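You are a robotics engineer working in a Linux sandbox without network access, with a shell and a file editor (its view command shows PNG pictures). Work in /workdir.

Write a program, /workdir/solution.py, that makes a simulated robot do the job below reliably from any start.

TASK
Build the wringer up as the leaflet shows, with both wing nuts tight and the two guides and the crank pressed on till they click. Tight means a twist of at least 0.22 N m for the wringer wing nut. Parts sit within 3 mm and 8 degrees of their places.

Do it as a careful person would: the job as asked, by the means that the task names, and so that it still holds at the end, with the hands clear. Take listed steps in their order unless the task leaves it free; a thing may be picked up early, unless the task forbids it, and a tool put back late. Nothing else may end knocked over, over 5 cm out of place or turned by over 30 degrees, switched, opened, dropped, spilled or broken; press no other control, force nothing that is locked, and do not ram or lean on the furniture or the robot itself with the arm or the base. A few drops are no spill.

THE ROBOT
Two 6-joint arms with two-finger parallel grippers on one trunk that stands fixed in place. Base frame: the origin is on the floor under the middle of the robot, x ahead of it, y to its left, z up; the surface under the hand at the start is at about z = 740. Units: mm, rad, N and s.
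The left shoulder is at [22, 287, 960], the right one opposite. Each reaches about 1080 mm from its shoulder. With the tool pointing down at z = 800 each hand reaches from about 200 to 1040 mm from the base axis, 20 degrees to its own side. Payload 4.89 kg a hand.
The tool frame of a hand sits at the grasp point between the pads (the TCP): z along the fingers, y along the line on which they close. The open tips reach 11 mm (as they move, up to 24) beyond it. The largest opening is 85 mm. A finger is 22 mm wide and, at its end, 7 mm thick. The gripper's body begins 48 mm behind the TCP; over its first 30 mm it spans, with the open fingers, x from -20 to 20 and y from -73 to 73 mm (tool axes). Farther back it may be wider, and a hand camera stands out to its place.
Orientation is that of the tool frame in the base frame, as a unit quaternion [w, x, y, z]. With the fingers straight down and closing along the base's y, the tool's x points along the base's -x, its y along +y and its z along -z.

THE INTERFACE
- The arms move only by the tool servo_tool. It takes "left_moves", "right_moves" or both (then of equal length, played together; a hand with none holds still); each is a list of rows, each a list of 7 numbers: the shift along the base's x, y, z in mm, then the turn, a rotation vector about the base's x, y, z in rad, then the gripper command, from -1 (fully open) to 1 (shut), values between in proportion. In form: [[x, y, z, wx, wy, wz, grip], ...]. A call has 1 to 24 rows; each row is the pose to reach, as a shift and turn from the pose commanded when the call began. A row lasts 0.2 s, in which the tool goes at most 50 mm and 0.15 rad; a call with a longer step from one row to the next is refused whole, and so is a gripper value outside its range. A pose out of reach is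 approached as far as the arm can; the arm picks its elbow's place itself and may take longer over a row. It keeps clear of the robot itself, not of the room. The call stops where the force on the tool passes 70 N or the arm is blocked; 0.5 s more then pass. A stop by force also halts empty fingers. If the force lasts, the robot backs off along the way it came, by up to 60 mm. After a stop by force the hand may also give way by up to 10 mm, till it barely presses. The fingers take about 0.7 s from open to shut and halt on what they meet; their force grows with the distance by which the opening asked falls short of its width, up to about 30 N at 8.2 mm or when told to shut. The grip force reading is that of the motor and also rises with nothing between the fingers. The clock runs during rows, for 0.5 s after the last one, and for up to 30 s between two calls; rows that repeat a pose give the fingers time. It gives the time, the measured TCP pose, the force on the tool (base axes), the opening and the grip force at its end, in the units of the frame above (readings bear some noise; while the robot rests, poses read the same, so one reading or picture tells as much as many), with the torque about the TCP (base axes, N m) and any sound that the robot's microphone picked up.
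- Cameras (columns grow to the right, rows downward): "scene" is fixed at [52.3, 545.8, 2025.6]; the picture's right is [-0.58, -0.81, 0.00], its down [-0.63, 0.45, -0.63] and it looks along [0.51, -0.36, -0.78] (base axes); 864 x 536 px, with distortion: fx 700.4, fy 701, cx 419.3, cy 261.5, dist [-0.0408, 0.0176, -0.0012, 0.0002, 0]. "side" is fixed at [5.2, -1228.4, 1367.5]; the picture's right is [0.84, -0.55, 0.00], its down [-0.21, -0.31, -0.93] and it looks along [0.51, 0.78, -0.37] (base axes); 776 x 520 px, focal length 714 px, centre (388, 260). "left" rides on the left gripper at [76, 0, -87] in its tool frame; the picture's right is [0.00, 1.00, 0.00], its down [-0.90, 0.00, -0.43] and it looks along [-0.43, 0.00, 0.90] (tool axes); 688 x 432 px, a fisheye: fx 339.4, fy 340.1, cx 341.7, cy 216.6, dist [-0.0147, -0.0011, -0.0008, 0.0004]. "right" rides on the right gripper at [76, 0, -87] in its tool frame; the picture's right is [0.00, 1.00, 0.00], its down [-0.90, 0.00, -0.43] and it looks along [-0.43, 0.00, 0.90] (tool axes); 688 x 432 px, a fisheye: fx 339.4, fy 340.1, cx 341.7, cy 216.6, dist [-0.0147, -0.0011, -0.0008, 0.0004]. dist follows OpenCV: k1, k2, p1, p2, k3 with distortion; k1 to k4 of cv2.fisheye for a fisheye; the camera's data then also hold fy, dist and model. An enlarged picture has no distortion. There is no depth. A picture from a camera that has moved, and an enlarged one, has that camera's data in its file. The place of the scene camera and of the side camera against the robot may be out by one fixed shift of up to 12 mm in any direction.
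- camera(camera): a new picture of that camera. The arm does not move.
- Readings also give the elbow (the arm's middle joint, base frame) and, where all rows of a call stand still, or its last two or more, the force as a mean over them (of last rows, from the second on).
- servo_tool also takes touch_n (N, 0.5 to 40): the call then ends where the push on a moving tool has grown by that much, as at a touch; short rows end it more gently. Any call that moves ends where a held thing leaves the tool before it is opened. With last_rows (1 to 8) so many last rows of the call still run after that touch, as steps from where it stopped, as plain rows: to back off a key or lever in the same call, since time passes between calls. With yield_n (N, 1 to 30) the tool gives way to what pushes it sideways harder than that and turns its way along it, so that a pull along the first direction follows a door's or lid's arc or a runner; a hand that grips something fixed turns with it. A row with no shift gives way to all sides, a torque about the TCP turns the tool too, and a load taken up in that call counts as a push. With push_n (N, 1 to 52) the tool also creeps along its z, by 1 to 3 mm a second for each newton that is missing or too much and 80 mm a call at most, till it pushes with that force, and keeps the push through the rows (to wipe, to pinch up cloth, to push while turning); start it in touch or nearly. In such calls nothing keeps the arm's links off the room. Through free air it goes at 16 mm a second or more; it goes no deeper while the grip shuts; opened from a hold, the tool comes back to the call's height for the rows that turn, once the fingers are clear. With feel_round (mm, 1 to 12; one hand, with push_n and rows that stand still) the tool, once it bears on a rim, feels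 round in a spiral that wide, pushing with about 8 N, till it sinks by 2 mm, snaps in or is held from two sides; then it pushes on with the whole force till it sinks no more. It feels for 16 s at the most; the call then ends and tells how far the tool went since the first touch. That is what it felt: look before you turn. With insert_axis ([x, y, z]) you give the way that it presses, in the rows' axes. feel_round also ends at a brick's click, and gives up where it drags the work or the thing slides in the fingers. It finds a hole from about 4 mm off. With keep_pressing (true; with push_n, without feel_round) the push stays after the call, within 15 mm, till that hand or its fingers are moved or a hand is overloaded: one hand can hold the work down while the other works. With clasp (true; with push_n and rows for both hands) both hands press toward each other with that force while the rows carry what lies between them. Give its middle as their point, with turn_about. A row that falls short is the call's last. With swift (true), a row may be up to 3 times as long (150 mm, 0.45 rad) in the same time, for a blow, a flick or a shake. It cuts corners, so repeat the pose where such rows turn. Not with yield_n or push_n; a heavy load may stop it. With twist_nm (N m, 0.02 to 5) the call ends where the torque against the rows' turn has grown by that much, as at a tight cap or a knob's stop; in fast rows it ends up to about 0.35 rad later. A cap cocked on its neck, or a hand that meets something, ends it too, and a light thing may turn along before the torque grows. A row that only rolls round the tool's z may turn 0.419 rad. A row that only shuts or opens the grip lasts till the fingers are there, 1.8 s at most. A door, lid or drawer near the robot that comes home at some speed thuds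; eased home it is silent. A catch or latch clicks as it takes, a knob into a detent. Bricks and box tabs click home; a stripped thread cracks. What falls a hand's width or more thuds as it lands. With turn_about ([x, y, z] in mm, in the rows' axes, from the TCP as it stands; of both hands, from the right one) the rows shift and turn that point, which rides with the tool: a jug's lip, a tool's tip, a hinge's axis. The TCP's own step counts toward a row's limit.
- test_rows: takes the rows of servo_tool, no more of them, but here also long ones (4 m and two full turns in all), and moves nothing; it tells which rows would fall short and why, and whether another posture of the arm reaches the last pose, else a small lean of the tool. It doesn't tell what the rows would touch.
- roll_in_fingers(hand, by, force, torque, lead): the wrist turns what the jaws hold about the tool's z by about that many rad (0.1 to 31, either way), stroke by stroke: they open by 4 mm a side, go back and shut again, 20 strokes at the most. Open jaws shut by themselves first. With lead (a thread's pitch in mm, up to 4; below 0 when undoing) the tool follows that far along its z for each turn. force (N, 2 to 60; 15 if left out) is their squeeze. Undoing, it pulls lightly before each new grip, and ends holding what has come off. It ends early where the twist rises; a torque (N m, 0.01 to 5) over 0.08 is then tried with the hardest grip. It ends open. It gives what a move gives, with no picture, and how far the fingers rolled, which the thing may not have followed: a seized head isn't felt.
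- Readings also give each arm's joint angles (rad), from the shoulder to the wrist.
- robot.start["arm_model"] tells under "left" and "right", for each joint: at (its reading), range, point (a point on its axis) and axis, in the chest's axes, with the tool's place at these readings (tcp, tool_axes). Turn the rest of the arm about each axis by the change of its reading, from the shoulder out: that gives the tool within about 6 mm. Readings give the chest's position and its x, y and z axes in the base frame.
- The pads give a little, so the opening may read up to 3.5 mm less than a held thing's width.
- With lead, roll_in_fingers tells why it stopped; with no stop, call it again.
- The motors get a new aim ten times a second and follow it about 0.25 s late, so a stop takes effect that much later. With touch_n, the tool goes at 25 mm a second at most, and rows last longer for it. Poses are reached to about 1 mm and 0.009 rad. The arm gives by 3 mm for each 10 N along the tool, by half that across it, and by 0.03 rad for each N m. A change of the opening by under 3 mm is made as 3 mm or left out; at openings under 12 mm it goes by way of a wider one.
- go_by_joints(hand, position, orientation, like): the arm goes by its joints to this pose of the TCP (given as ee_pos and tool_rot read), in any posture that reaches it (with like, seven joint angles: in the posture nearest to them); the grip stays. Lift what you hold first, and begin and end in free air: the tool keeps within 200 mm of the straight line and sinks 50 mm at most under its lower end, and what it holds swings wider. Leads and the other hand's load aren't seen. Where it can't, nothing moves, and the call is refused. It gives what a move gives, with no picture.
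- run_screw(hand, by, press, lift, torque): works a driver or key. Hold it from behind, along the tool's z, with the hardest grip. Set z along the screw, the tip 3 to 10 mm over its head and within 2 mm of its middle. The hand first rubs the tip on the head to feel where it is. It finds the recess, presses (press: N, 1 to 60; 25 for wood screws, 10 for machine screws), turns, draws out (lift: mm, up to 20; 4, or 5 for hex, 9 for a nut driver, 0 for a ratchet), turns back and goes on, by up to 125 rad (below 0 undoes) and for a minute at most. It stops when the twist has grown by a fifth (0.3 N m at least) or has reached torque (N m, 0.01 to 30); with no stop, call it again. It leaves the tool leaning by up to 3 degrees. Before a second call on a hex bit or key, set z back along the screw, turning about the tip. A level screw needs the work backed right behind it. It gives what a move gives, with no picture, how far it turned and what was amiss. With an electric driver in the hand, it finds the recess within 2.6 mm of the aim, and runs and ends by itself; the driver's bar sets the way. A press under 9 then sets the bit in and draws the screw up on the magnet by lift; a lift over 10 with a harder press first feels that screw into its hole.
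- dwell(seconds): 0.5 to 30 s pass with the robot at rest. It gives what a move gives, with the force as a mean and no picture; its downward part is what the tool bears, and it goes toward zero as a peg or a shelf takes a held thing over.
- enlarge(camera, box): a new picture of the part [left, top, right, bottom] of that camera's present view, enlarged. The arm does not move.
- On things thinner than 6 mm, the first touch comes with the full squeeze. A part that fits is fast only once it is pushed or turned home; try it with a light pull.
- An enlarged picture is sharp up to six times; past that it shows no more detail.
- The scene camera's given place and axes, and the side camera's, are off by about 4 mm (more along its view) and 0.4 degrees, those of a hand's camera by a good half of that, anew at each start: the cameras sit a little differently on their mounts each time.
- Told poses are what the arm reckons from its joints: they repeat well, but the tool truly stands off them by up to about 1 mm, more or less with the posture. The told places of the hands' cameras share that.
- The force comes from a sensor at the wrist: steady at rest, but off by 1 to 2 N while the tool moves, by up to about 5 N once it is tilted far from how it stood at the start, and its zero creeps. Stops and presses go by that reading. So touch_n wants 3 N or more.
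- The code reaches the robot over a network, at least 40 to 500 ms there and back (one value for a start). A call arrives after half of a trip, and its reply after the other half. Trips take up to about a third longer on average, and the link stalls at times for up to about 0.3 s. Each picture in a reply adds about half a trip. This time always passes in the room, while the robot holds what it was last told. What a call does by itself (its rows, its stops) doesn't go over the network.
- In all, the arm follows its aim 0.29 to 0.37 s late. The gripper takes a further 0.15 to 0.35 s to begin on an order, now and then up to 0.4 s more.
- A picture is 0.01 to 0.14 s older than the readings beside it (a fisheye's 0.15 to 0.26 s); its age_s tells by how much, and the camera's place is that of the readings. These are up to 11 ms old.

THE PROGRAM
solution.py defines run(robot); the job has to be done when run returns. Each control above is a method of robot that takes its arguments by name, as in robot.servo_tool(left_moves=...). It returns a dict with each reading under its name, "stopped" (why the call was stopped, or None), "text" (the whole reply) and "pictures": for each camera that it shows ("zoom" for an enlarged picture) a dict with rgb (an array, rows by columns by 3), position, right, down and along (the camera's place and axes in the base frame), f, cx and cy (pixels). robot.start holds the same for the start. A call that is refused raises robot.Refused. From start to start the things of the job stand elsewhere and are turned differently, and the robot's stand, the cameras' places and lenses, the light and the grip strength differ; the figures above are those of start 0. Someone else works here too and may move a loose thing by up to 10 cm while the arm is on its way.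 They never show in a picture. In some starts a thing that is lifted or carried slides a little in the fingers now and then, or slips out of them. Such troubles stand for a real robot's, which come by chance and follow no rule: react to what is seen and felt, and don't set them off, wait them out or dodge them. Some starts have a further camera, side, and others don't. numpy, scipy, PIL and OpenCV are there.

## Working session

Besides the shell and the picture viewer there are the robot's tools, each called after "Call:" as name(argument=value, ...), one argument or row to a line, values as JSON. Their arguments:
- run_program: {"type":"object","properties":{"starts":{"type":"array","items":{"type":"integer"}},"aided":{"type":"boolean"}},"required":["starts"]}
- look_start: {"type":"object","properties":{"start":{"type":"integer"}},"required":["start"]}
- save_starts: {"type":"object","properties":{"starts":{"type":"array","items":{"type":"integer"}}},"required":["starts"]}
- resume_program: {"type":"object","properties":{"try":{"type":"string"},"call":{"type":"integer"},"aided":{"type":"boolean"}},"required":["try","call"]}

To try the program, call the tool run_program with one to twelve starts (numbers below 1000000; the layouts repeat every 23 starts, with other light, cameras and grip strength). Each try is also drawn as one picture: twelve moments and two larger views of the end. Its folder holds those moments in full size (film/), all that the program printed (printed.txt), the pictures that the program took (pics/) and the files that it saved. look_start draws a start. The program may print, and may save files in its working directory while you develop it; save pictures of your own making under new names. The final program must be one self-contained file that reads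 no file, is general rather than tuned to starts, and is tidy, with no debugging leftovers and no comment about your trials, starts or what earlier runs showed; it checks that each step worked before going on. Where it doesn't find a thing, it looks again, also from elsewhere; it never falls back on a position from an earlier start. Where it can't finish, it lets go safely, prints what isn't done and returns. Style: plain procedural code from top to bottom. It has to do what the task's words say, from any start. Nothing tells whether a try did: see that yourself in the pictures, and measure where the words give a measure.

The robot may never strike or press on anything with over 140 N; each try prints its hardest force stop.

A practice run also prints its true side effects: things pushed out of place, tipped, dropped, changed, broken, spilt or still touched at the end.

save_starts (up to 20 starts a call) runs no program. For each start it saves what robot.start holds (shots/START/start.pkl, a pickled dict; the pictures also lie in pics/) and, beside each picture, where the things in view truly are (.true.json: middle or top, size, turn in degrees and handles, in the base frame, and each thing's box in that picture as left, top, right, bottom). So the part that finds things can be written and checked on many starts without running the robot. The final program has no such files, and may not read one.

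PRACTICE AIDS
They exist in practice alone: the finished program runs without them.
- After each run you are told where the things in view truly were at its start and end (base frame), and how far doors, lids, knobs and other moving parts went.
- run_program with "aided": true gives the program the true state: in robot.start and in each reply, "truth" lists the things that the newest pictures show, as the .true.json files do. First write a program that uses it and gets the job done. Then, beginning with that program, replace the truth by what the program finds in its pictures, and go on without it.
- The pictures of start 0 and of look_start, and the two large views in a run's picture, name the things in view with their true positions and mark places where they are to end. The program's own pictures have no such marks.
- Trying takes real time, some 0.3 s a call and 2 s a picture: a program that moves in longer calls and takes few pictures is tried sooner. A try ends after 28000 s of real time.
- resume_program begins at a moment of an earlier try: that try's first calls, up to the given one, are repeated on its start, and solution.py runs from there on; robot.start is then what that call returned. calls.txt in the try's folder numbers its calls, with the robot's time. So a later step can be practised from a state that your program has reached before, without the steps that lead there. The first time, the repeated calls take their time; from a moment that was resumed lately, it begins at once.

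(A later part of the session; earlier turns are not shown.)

```bash
cd /workdir; cat dev/src/09_fit.py dev/src/10_run.py; cat dev/odd.sh dev/ev.sh dev/seg.sh dev/mk.sh
```

```text
# ---------------------------------------------------------------- fitting

PITCH, TIGHT = 1, 0.35
TOPS = {"feed board": 12, "guide": 32.8, "crank": 26}
CRANK_SAG = 9


def sight_frame(arm):
    """By how much the frame, as the hand's camera sees it from here, stands off its noted pose."""
    others = besides(world.frame) + ([carried(arm)] if arm.load else [])
    T, _ = refine([snap(arm)], thing("frame", arm.frame), others, (0.7, 0.7, 0.02, 0.0002, 0.0002, 0.001), (2, 1.5, 1, 0.6, 0.4))
    return shift(z=world.table_z - T[2, 3]) @ T @ inv(world.frame.pose)


def backed(job, T, distance):
    """T moved along the way out of the seat to that distance from it."""
    return shift(*job.out * (distance - standoff(job, T))) @ T


def aims(job, goal):
    """The goal, and then goals a little to each side of it."""
    u = unit(across(np.array([1.0, 0, 0]), job.out))
    return [goal] + [shift(*radius * (np.cos(angle) * u + np.sin(angle) * np.cross(job.out, u))) @ goal
                     for radius in (0.9, 1.8) for angle in np.arange(0, 6.2, 0.95 / radius)]


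def wiggle(arm, job, aim):
    """Wiggles a long part under a light push, so that both of its ends find their way in."""
    low = inv(world.frame.pose) @ backed(job, aim, standoff(job, carried(arm).pose) - 3.5)
    waves = np.sin(np.linspace(0, 2 * np.pi, 45)[1:, None] * (5, 2, 0, 0, 0, 3)) * (1.3, 2.8, 0, 0, 0, 0.018)
    bring(arm, [world.frame.pose @ nudged(low, wave) for wave in waves], bearing=True)


def slide_in(arm, job, goal):
    """Slides the load to the goal. On a rim it tries a little to each side; where it rubs, it gives way."""
    enough = standoff(job, goal) + (1.3 if job.kind == "trough" else 2)
    pushes = (10, 12, 14) if job.kind == "crank" else (6, 8, 11, 14, 14)
    for aim in aims(job, goal):
        bring(arm, [backed(job, aim, job.entry + 3)], 0.5)
        free = arm.force
        for push in pushes:
            bring(arm, [shift(*job.out * (2 - pushes[0])) @ aim], touch_n=push)
            if standoff(job, carried(arm).pose) > enough and SHAPES[job.kind].radius > 80 and push < 14:
                wiggle(arm, job, aim)
                bring(arm, [shift(*job.out * -4) @ aim], touch_n=push)
            if standoff(job, carried(arm).pose) > enough and job.kind != "crank":
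                measure_load(arm)
            distance = standoff(job, carried(arm).pose)
            if distance <= enough:
                return True
            if distance > job.entry - 3:
                break
            aim = shift(*across(arm.force - free, job.out) / 5) @ aim
    return False


def start_thread(arm, job, goal):
    """Sets the nut on its stud and turns it under a light push, till it stays on against a pull."""
    for aim in aims(job, goal):
        bring(arm, [backed(job, aim, job.entry + 3)] * 3)
        free = arm.force
        bring(arm, [backed(job, aim, job.entry - 7)], 0.03, touch_n=4)
        height = standoff(job, carried(arm).pose)
        for start in (0, 60):
            bring(arm, [backed(job, aim, height - 2) @ turn("z", -start - a) for a in range(0, 61, 6)], bearing=True)
            height = standoff(job, carried(arm).pose)
        bring(arm, [backed(job, aim, height + 3) @ turn("z", -120)] * 3, bearing=True)
        if (free - arm.force) @ job.out > 3:
            bring(arm, [backed(job, aim, height) @ turn("z", -120)], bearing=True)
            return True
    return False


def in_seat(arm, job):
    """Whether the hand's camera sees the job's part in its seat, from here or from elsewhere."""
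    item, others = thing(job.kind, job.seat), besides(job.part)
    for view in [arm.tool] + frame_views(arm)[1:4]:
        if view is not arm.tool:
            travel(arm, view, 85)
        pic = snap(arm, item)
        _, agree = refine([pic], item, others, (1, 1, 2, 0.01, 0.01, 0.01), (3, 2, 1, 0.6))
        share, match = colour_match(pic, item, others)
        if share > 0.1 and agree + match > {"wing nut": 0.55, "crank": 0.6, "cream roller": 1.15}.get(job.kind, 0.85):
            return True
    return False


def note_seated(arm, job, T):
    job.arm, job.part, job.left_at = arm, thing(job.kind, job.seat), T
    job.part.fitted = True
    world.things.append(job.part)


def check_seated(job):
    if not in_seat(job.arm, job):
        forget(job.part)
        job.part = None
        raise Setback(f"the {job.kind} did not stay in its place")


def fit(arm, job, goal):
    """Brings the load before its seat, looks at both, puts it in and lets go."""
    travel(arm, backed(job, goal, clear_of(job)) @ inv(arm.load.grip))
    measure_load(arm)
    if (start_thread if job.kind == "wing nut" else slide_in)(arm, job, sight_frame(arm) @ goal):
        item = let_go(arm, 6)
        forget(item)
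        note_seated(arm, job, item.pose)
    follow(arm, [shift(*job.out * max(clear_of(job), 40)) @ arm.aim], 0.4)
    if arm.load:
        raise DeadEnd(f"the {job.kind} does not go in")
    check_seated(job)


def tighten(job):
    """Runs a nut down its stud. Tells whether it is tight on the yoke."""
    arm = job.arm
    hold = min((hold for hold in HOLDS[job.kind] if hold.fits), key=lambda hold: remoteness(job.left_at @ hold.tool, arm.tool))
    travel(arm, shift(z=30) @ job.left_at @ hold.tool, hold.width + JAW_PLAY)
    follow(arm, [job.left_at @ hold.tool], touch_n=5)
    for _ in range(6):
        reply = note(world.robot.roll_in_fingers(hand=arm.name, by=31, lead=PITCH, torque=TIGHT))
        arm.aim, arm.jaws = arm.tool, 1 - arm.opening / 42.5
        turns = float(re.search(r"fingers rolled: (\S+)", reply["text"])[1]) / (2 * np.pi)
        job.left_at = backed(job, job.left_at, max(0, standoff(job, job.left_at) - turns * PITCH))
        if "torque asked for" in reply["text"]:
            break
    tight = "torque asked for" in reply["text"] and standoff(job, job.left_at) < 2.5
    rise(arm, OVER_ALL)
    if tight:
        world.things.append(thing("wings", job.seat))
    return tight


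def pressing_pose(job):
    """The roomiest pose in which a corner of the shut fingers stands over the part's top."""
    def cost(T):
        way = [shift(*job.out * -d) @ T for d in (12, 5)] + way_up(job.arm, T, OVER_ALL)
        return (strain(job.arm, T) + 1.5 * T[:3, 2] @ job.out + mistrust(T)
                + tightness(room_along(job.arm, way, 0, besides(job.part)), 2)
                + tightness(3 * room_along(job.arm, way[1:], 0, [job.part]), 2))

    poses = [job.seat @ shift(z=TOPS[job.kind] + 15) @ turn("z", heading) @ turn("y", -tilt) @ shift(7.5, 0, -5)
             @ turn("z", flip) @ DOWN @ shift(z=-tip(0))
             for heading, tilt, flip in product(range(0, 360, 30), (15, 22, 30, 38, 45), (0, 180))]
    least, T = min(((cost(T), T) for T in poses if strain(job.arm, T) < np.inf), key=lambda entry: entry[0], default=(np.inf, None))
    if least == np.inf:
        job.arm = next(arm for arm in world.arms if arm is not job.arm)
        raise Setback(f"there is no room to press the {job.kind} home")
    return T


def press(job):
    """Presses on the part with shut fingers. Tells whether the board lies down, or another part has clicked.

    A crank that is let go sags on its axle, so the fingers meet it low and rub it up straight.
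    """
    arm, start = job.arm, pressing_pose(job)
    sag, force = CRANK_SAG * (job.kind == "crank"), 8 if job.kind == "feed board" else 55
    world.tried.append(start)
    rise(arm, 150)
    travel(arm, shift(*job.out * 1.5 * sag) @ shift(z=-sag) @ start, 0)
    free = arm.force
    follow(arm, [shift(*job.out * -15) @ shift(z=-sag) @ start], 0.04, touch_n=4)
    for _ in range(sag // 3):
        follow(arm, [shift(*job.out * -2.7) @ shift(z=3.2) @ arm.aim], 0.03, bearing=True)
    for _ in range(25):
        if not world.clicked and (arm.force - free) @ job.out < force and between(arm.tool, start)[:3] @ job.out < 15:
            follow(arm, [shift(*job.out * -1.5) @ arm.aim], bearing=True)
    proud = 10 - between(arm.tool, start)[:3] @ job.out
    follow(arm, [shift(*job.out * 1.5 * sag) @ start], 0.2)
    rise(arm, OVER_ALL)
    return abs(proud + 1) < 2.5 if job.kind == "feed board" else world.clicked


def secure(job):
    """Tightens a seated part or presses it home, if it needs that."""
    if job.kind == "wing nut":
        job.done = tighten(job)
    else:
        job.done = job.kind not in TOPS or world.clicked or press(job)
    if not job.done:
        check_seated(job)
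        raise Setback(f"the {job.kind} is not home yet")


# ---------------------------------------------------------------- the job

def begin(robot):
    world.robot, world.surveyed, world.clicked = robot, False, False
    world.things, world.jobs, world.tried, world.knocks, world.spare_moves = [], [], [], 0, 30
    world.table_z, world.table, world.last_seen = 740, np.array([[500, -1400], [1150, 1400]]), np.zeros(3)
    world.arms = [Record(name=name, side=side, jaws=-1.0, load=None, parked=False, table_tint=None, camera_error=np.eye(4),
                         base=np.add(robot.start["chest position"], robot.start["arm_model"][name]["point"][0]))
                  for name, side in (("left", 1), ("right", -1))]
    note(robot.start)
    for arm in world.arms:
        shot = robot.start["pictures"][arm.name]
        arm.aim = arm.tool
        arm.mount = inv(arm.tool) @ camera_pose(shot)
        arm.lens = Record(f=shot["f"], centre=np.array([shot["cx"], shot["cy"]]), size=np.array(shot["rgb"].shape[1::-1]))


def last_job(item):
    return [job for job in world.jobs if job.kind == item.kind][-1]


def rescue(item):
    """Takes a small part as it comes and puts it on a free spot, if there is a way."""
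    step = small(item) and plan_rescue(item)
    if step:
        pick(item, step)
        put(step.arm, step.goal)
    return bool(step)


def advance(item, job, early=False):
    """Brings a part one step nearer to its seat, if there is a way. With early, it stays on the table."""
    if item.views and rescue(item):
        return True
    cost = access(item, besides(item))
    step = plan(item, job, early) if cost < np.inf else None
    push = plan_shove(item) if cost > 9 or not step else None
    if push and (not step or push.cost + 4 < cost):
        shove(item, push)
    elif step:
        pick(item, step)
        if step.last:
            fit(step.arm, job, step.goal)
        else:
            put(step.arm, step.goal)
    return bool(push or step) or not item.views and rescue(item)


def fetch(item):
    """Takes a step toward raking in a part that is out of reach, if there is a way."""
    for board in loose("feed board") if item.kind != "feed board" else ():
        step, stroke = plan_rake(item, board)
        if step:
            pick(board, step)
            if step.last:
                rake(step.arm, item, step.goal, stroke)
            else:
                put(step.arm, step.goal)
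            return True
    return False


def free_hemmed_in():
    """Moves a loose part that would be much harder to take when its turn comes. Tells whether there was one."""
    for item in loose() if world.spare_moves else ():
        if not item.judged:
            later = np.inf if item.views and small(item) else access(item, built_before(last_job(item)))
            if later == np.inf or later > 3 and later > access(item, besides(item)) + 2:
                world.spare_moves -= 1
                if advance(item, last_job(item), True) or later == np.inf and fetch(item):
                    return True
            item.judged = True
    return False


def clear_around(item):
    """Moves the nearest loose part well away from a thing. Tells whether there was one."""
    item.needs_room = True
    near = [(gap(other, [item], 100), other) for other in loose() if other is not item and "roller" not in other.kind]
    return any(room < 100 and advance(other, last_job(other), True) for room, other in sorted(near, key=lambda entry: entry[0]))


def take_stock(job):
    """Puts back what a hand still holds, and looks for what is missing. A part may have fallen into its seat."""
    for arm in world.arms:
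        if arm.load:
            put_back(arm)
    arm = min(world.arms, key=lambda arm: norm(arm.tool[:3, 3] - job.seat[:3, 3]))
    lost_over_seat = norm(world.last_seen[:2] - job.seat[:2, 3]) < 80
    if missing() not in ([], world.unfound):
        search()
    if job.part:
        return
    if not lacks(job.kind):
        job.arm = None
    elif job.arm:
        print(f"the {job.kind} was felt to go in and is seen nowhere else")
        note_seated(job.arm, job, job.left_at)
    elif lost_over_seat and in_seat(arm, job):
        note_seated(arm, job, job.releases[0][0])
    for least_score in (0.6, 0.45):
        if not job.part and not loose(job.kind):
            search(least_score)


def work_at(job):
    """Takes the next step of a job."""
    take_stock(job)
    if job.part:
        secure(job)
    elif not free_hemmed_in():
        parts = sorted(loose(job.kind), key=lambda item: access(item, besides(item)))
        if not (any(advance(item, job) for item in parts) or any(map(clear_around, parts)) or any(map(fetch, parts))):
            for item in parts:
                forget(item)
            raise DeadEnd(f"no {job.kind} can be got at")


def do(job):
    """Works at a job till it is done or has gone wrong too often."""
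    world.tried, world.knocks, world.clicked, dead_ends = [], 0, False, 0
    for _ in range(30):
        try:
            work_at(job)
        except (Setback, world.robot.Refused, cv2.error, ValueError) as setback:
            print(setback)
            dead_ends += isinstance(setback, DeadEnd)
        if job.done or dead_ends > 2 or world.knocks > 4:
            break
    return job.done


def leave():
    """Lets go of what is held, and takes both hands clear."""
    for arm in world.arms * 3:
        try:
            if arm.load:
                put_back(arm)
            park(arm)
        except (Setback, world.robot.Refused) as setback:
            print(setback)


def run(robot):
    begin(robot)
    if survey():
        world.jobs = list_jobs()
        for job in world.jobs:
            if not do(job):
                print("not done:", ", ".join(job.kind for job in world.jobs if not job.done))
                break
    else:
        print("not done: anything, since the wringer's frame was not found")
    leave()
#!/bin/bash
# odd.sh RUN: setbacks of all starts of a run, one line each
for d in /workdir/runs/$(printf %03d $1)_start*; do s=${d##*start}; echo -n "== $s: "; /workdir/dev/ev.sh $1_$s | grep -v "PICK [a-z]\|=====\|real" | cut -c1-90 | awk '{printf "%s; ", $0} END {print ""}' | sed 's/the //g; s/ out of fingers//g; s/lies otherwise than planned for/otherwise/g' | cut -c1-${2:-900}; done
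#!/bin/bash
# ev.sh RUN_START [from] [to]: events only   (e.g. ev.sh 38_155)
r=${1%%_*}; s=${1#*_}
awk -F'[][ ]' -v a=${2:-0} -v b=${3:-99999} '$2>=a && $2<=b' /workdir/runs/$(printf %03d $r)_start$s/log.txt | grep -E "=====|PICK|SHOVE|PRINT|DROP" | sed -e 's/^\[\([0-9]*\) [0-9]*\]/\1/' -e 's/ \[\[.*//' -e 's/PRINT //' -e 's/  */ /g' -e 's/\. / /g' -e 's/\.\]/]/g' -e 's/\[ /[/g'
#!/bin/bash
# seg.sh RUN_START from to [width]
r=${1%%_*}; s=${1#*_}
awk -F'[][ ]' -v a=$2 -v b=$3 '$2>=a && $2<=b' /workdir/runs/$(printf %03d $r)_start$s/log.txt | sed -e 's/^\[\([0-9]*\) [0-9]*\]/\1/' -e "s/servo {'touch_n': \([0-9]*\)}/t\1/" -e 's/array//g' -e 's/,//g' -e 's/  */ /g' -e 's/\[ /[/g' -e 's/ \]/]/g' | cut -c1-${4:-170}
#!/bin/bash
cd /workdir/dev; cat src/*.py "$@" > ../solution.py
```

```bash
cd /workdir; dev/odd.sh 38 1500; cat dev/harness.py; cat dev/e17.py; cat dev/mk.py
```

```text
== 116: 130 DROP cream roller [700 180 841]; 131 cream roller slipped; 179 DROP red roller [741 213 843]; 180 red roller slipped; 
== 119: 139 DROP cream roller [657 381 832]; 140 cream roller slipped; 179 DROP red roller [742 364 840]; 180 red roller slipped; 190 red roller otherwise; 
== 120: 136 DROP cream roller [700 181 866]; 137 cream roller slipped; 184 DROP red roller [742 214 843]; 185 red roller slipped; 
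== 124: 125 DROP cream roller [679 252 842]; 126 cream roller slipped; 173 DROP red roller [732 280 829]; 174 red roller slipped; 
== 127: 87 axle block slipped; 187 DROP cream roller [658 230 830]; 188 cream roller slipped; 225 DROP red roller [741 212 842]; 226 red roller slipped; 
== 128: 129 DROP cream roller [669 167 840]; 130 cream roller slipped; 292 cream roller is not where it was; 304 cream roller is not where it was; 348 no cream roller can be got at; 423 cream roller is not where it was; 429 cream roller is not where it was; 486 cream roller is not where it was; 496 cream roller is not where it was; 496 no cream roller can be got at; 568 cream roller is not where it was; 592 cream roller is not where it was; 636 no cream roller can be got at; 636 FAILED 3 cream roller; 
== 129: 135 DROP cream roller [700 228 868]; 136 cream roller slipped; 192 DROP red roller [747 258 841]; 193 red roller slipped; 209 red roller otherwise; 
== 133: 143 DROP cream roller [676 363 841]; 144 cream roller slipped; 182 DROP red roller [735 375 841]; 183 red roller slipped; 
== 155: 263 fingers met something on way to spring; 638 there is no room to get at crank; 
== 157: 
# ================= development harness
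import pickle,json,time,traceback,base64,zlib
np.set_printoptions(precision=2,suppress=True,linewidth=220)
H=Record(n=0,t=0,truth={},log=None,k=0,end=time.time()+4500,drop=0,top=885,tested=None,rng=np.random.default_rng(1))
def log(*a):
    H.log.write(f'[{H.n} {H.t:.0f}] '+' '.join(str(x) for x in a)+'\n');H.log.flush()
class Spy:
    def __init__(s,r): s.r=r;s.start=r.start;s.Refused=r.Refused
    def __getattr__(s,name):
        def f(**k):
            if time.time()>H.end: raise TimeoutError()
            for a in getattr(world,'arms',()):
                rows=k.get(a.name+'_moves')
                if rows and a.load and len(k)==1 and len(rows)>3 and norm(rows[-1][:3])>25 and (J:=[j for j in range(len(rows)-2) if all(790<a.tool[2,3]+r[2]<H.top for r in rows[j:j+3])]) and a.load is not H.tested and (setattr(H,'tested',a.load) or H.rng.random()<H.drop):
                    j=H.rng.choice(J);rows+=[list(rows[-1]) for _ in range(min(4,24-len(rows)))]
                    for row in rows[j:j+3]: row[6]=1-(a.opening+12)/42.5
                    log('DROP',a.load.kind,(a.tool[:3,3]+rows[j+1][:3]).round());H.left-=1;H.drop*=H.left>0
            r=getattr(s.r,name)(**k);H.n+=1;H.t=r.get('time_s',H.t)
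            if 'truth' in r and name!='servo_tool': H.truth=r['truth']
            extra=[l for l in r['text'].split('\n') if not l.startswith(('left_','right_','time_s','chest','truth')) and l.strip() and 'joints allow' not in l and 'hardest press' not in l and 'stops so far' not in l and name not in('enlarge','camera')]
            o={a:b for a,b in k.items() if not a.endswith('moves') and a not in('box','camera')}
            if extra or o:
                h='left' if 'left_moves' in k or k.get('hand')=='left' else 'right'
                log('  ',name[:5],o,r.get(h+'_ee_pos'),'F',r.get(h+'_ft_force'),'M',r.get(h+'_ft_torque'),'w',r.get(h+'_opening'),' | '.join(extra).replace("the force on the tool changed by as much as was asked; the commanded pose now lies on the row's line, as far along as the tool got",'TOUCH')[:300])
            return r
        return f
def mm(v): return np.round(v*np.array([1,1,1,57.3,57.3,57.3]),2)
def draw(pic,items,others,name):
    im=pic.rgb[:,:,::-1].copy()
    for it in items:
        P,uv,n,c=outline(pic,it.kind,inv(pic.eye)@it.pose,[o for o in others if o is not it]+hand_things(pic.tool,pic.opening))
        if len(P)<3: continue
        o,w=find_edges(pic,uv,n,c,np.full(len(P),4.))
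        for a,b in zip(uv,w): cv2.circle(im,(int(a[0]*8),int(a[1]*8)),10,(255,255,0) if b>.2 else (0,0,255),-1,cv2.LINE_AA,3)
    cv2.putText(im,f'{H.n} {name}',(5,28),0,.9,(255,255,255),2);cv2.imwrite(f'v{H.n:04d}_{name.split()[0]}.jpg',im)
def wrap(name):
    def deco(g):
        f=globals()[name];globals()[name]=lambda *a,**k:g(f,*a,**k)
    return deco
def true_err(it):
    c=[np.array(t['centre']) for t in H.truth if it.kind.split()[-1] in t['name'] and it.kind.split()[0] in t['name']]
    return (middle(it)-min(c,key=lambda p:norm(p-middle(it)))).round(1) if c else None
@wrap('picture')
def _(f,arm,shot):
    p=f(arm,shot);p.rgb=shot['rgb'];H.pic=p
    cv2.imwrite(f'r{H.n:04d}.png',shot['rgb'][:,:,::-1])
    pickle.dump((dict(shot,rgb=None),arm,world.things),open(f'r{H.n:04d}.pkl','wb'));return p
@wrap('refine')
def _(f,*a,**k):
    r=f(*a,**k);H.agree=round(r[1],2);return r
@wrap('recognise')
def _(f,pic,kinds,*a):
    s,it=f(pic,kinds,*a);log('recognise',kinds,round(s,2),it and (it.kind,middle(it).round(),true_err(it),it.pose[2,:3]),'LEAN'*bool(it and it.views))
    if world.surveyed and s>.44: draw(pic,[it],world.things,f'r {it.kind} {s:.2f}')
    return s,it
@wrap('in_seat')
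def _(f,arm,job):
    n=H.n;r=f(arm,job);log('seat',job.kind,r,H.n-n,H.agree,np.round(colour_match(H.pic,thing(job.kind,job.seat),besides(job.part)),2),'true',true_err(thing(job.kind,job.seat)));return r
@wrap('calibrate')
def _(f,*a):
    r=f(*a);log('cal',mm(between(np.eye(4),r[0])),r[1][:3,3],round(r[2],2),world.table.ravel());return r
@wrap('look_around')
def _(f,arm,*a):
    m=missing();f(arm,*a)
    if m or missing(): log('missing',missing())
@wrap('measure')
def _(f,arm,it,*a):
    T=it.pose
    try: f(arm,it,*a)
    finally: log('measure',it.kind,H.agree,np.round(colour_match(H.pic,it,besides(it)),2),mm(between(T,it.pose)),'true',true_err(it));draw(H.pic,[it],world.things,'m '+it.kind)
@wrap('measure_load')
def _(f,arm,*a):
    T=arm.load.grip@shift(*SHAPES[arm.load.kind].middle)
    H.agree=0
    try: L=arm.load.look;f(arm,*a);H.agree=round(2*float(L@arm.load.look)**2-1,2)
    finally:
        if arm.load: it=carried(arm);log('load',it.kind,H.agree,np.round(colour_match(H.pic,it,world.things),2),mm(between(T,arm.load.grip@shift(*SHAPES[it.kind].middle))),'w',arm.opening,'F',arm.force,'true',true_err(it));draw(H.pic,[it],world.things,'l '+it.kind)
@wrap('sight_frame')
def _(f,arm):
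    E=f(arm);F=E@world.frame.pose;p=arm.tool[:3,3];log('frame',H.agree,(apply(F@inv(arm.frame),p)-p).round(2),mm(between(arm.frame,F))[3:]);draw(H.pic,[thing('frame',F)],besides(world.frame)+([carried(arm)] if arm.load else []),'f');return E
@wrap('pick')
def _(f,it,s):
    if s.rough: log('PICK ROUGH',it.kind,middle(it).round(),s.arm.name,round(s.cost,1),round(s.opening),posture(s.arm,it.pose@s.grasp)[3:].round());return f(it,s)
    log('PICK',it.kind,middle(it).round(),s.arm.name,round(s.cost,1),'last'*bool(s.last),[posture(s.arm,T)[3:].round().tolist() for T in (it.pose@s.grasp,s.goal@s.hold.tool)]);f(it,s)
@wrap('shove')
def _(f,it,s):
    log('SHOVE',it.kind,middle(it).round(),s.arm.name,round(s.cost,1),s.stroke.round(),s.opening);f(it,s)
@wrap('set_jaws')
def _(f,arm,w):
    r=f(arm,w)
    if w==0: log('shut',arm.opening)
    return r
@wrap('let_go')
def _(f,arm,*a):
    it=f(arm,*a);M=inv(arm.frame)@it.pose;log('let go',it.kind,M[:3,3],'tilt',np.degrees(M[:2,2]).round(1));return it
@wrap('take_over')
def _(f,arm,it,s):
    f(arm,it,s);it=carried(arm);M=shift(*SHAPES[it.kind].middle);log('take',H.agree,mm(between(inv(s.hold.tool)@M,arm.load.grip@M)),'w',arm.opening,'true',true_err(it));draw(H.pic,[it],world.things,'t '+it.kind)
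_print=print
def print(*a):
    log('PRINT',*a)
    if not isinstance(a[0],Setback): _print(H.n,*a)
each=None
def save_state(k):
    world.calls=H.n
    pickle.dump({a:b for a,b in vars(world).items() if a!='robot'},open(f'state{k}.pkl','wb'));log('STATE',k,'call',H.n)
def dev_run(robot,jobs,state=None,after=None):
    H.log=open('log.txt','w');robot=Spy(robot);t0=time.time()
    try:
        if state: vars(world).update(pickle.loads(zlib.decompress(base64.b64decode(state))));world.robot=robot;note(robot.start);H.n=getattr(world,'calls',263);[setattr(a,'aim',a.tool) for a in world.arms if not hasattr(a,'aim')]
        else: begin(robot);assert survey()
        world.jobs=list_jobs()
        for k in jobs:
            save_state(k);job=world.jobs[k];log('=====',k,job.kind)
            if not do(job): print('FAILED',k,job.kind);break
            if each: each(k)
        save_state(99)
        if after: after()
        leave()
    except Exception as e: print([(f.name,f.lineno) for f in traceback.extract_tb(e.__traceback__) if f.name not in('_','<lambda>')][:9],repr(e))
    print('real',round(time.time()-t0),'cpu',round(time.process_time()))
def outside(p,half=70,tag='s',cams=('side','scene')):
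    """zoomed picture of a fixed camera round a point"""
    for c in cams:
        try:
            if not hasattr(H,c): setattr(H,c,world.robot.camera(camera=c)['pictures'][c])
        except Exception: continue
        s=getattr(H,c);q=apply(inv(camera_pose(s)),p);uv=q[:2]/q[2]*s['f']+[s['cx'],s['cy']];h=half*s['f']/q[2]
        r=world.robot.enlarge(camera=c,box=[int(uv[0]-1.5*h),int(uv[1]-h),int(uv[0]+1.5*h),int(uv[1]+h)])
        cv2.imwrite(f'v{H.n:04d}_{tag}.jpg',r['pictures']['zoom']['rgb'][:,:,::-1]);return
def tru(word): log('TRUE',[(t['name'].split()[-1],t['centre'],t['yaw'],t['tilt']) for t in H.truth if word in t['name'] and t['centre'][2]>775])
# own drops: DROP_P per carry for kinds in DROP_KINDS (None = all), at most DROP_MAX per job; layouts in PLAIN run whole, without drops (aided)
TROUGHS={0: [661,-141], 1: [674,11], 2: [684,78], 3: [690,-140], 4: [676,49], 5: [676,-273], 6: [680,-243], 7: [632,21], 8: [695,385], 9: [644,-91], 10: [644,51], 11: [690,71], 12: [653,-145], 13: [649,-89], 14: [731,-68], 15: [675,-103], 16: [687,-96], 17: [716,-162], 18: [681,-46], 19: [674,-29]}
_do=do
def do(job):
    if not H.k:
        c=[t['centre'][:2] for t in world.robot.start['truth'] if 'trough' in t['name']][0];H.L=min(TROUGHS,key=lambda i:norm(np.subtract(TROUGHS[i],c)))
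        H.k=1;H.rng=np.random.default_rng(int(time.time())+H.L)
    if H.L in PLAIN: return _do(job)
    k=[j is job for j in world.jobs].index(True)
    if k not in ONLY: return True
    if len(ONLY)<9: world.spare_moves=0
    H.drop=DROP_P*(DROP_KINDS is None or job.kind in DROP_KINDS);H.left=DROP_MAX
    return _do(job)
#!/usr/bin/env python3
# mk.py JOBS [state.pkl|-] [extra.py]
import sys,glob,base64,zlib
s=''.join(open(f).read() for f in sorted(glob.glob('/workdir/dev/src/*.py')))+'\n'+open('/workdir/dev/harness.py').read()
st=base64.b64encode(zlib.compress(open(sys.argv[2],'rb').read())) if len(sys.argv)>2 and sys.argv[2]!='-' else None
s+='\nafter=None\n'+(open(sys.argv[3]).read() if len(sys.argv)>3 else '')
s+=f'\ndef run(robot): dev_run(robot,{sys.argv[1]},{st!r},after)\n'
compile(s,'s','exec');open('/workdir/solution.py','w').write(s)
```

```bash
cd /workdir; dev/mk.sh; python3 -c "import solution" && wc solution.py; rm -rf __pycache__; df -h /workdir | tail -1
```

```text
 2033 13158 98232 solution.py
/dev/vda        252G   11G   71G  13% /
```

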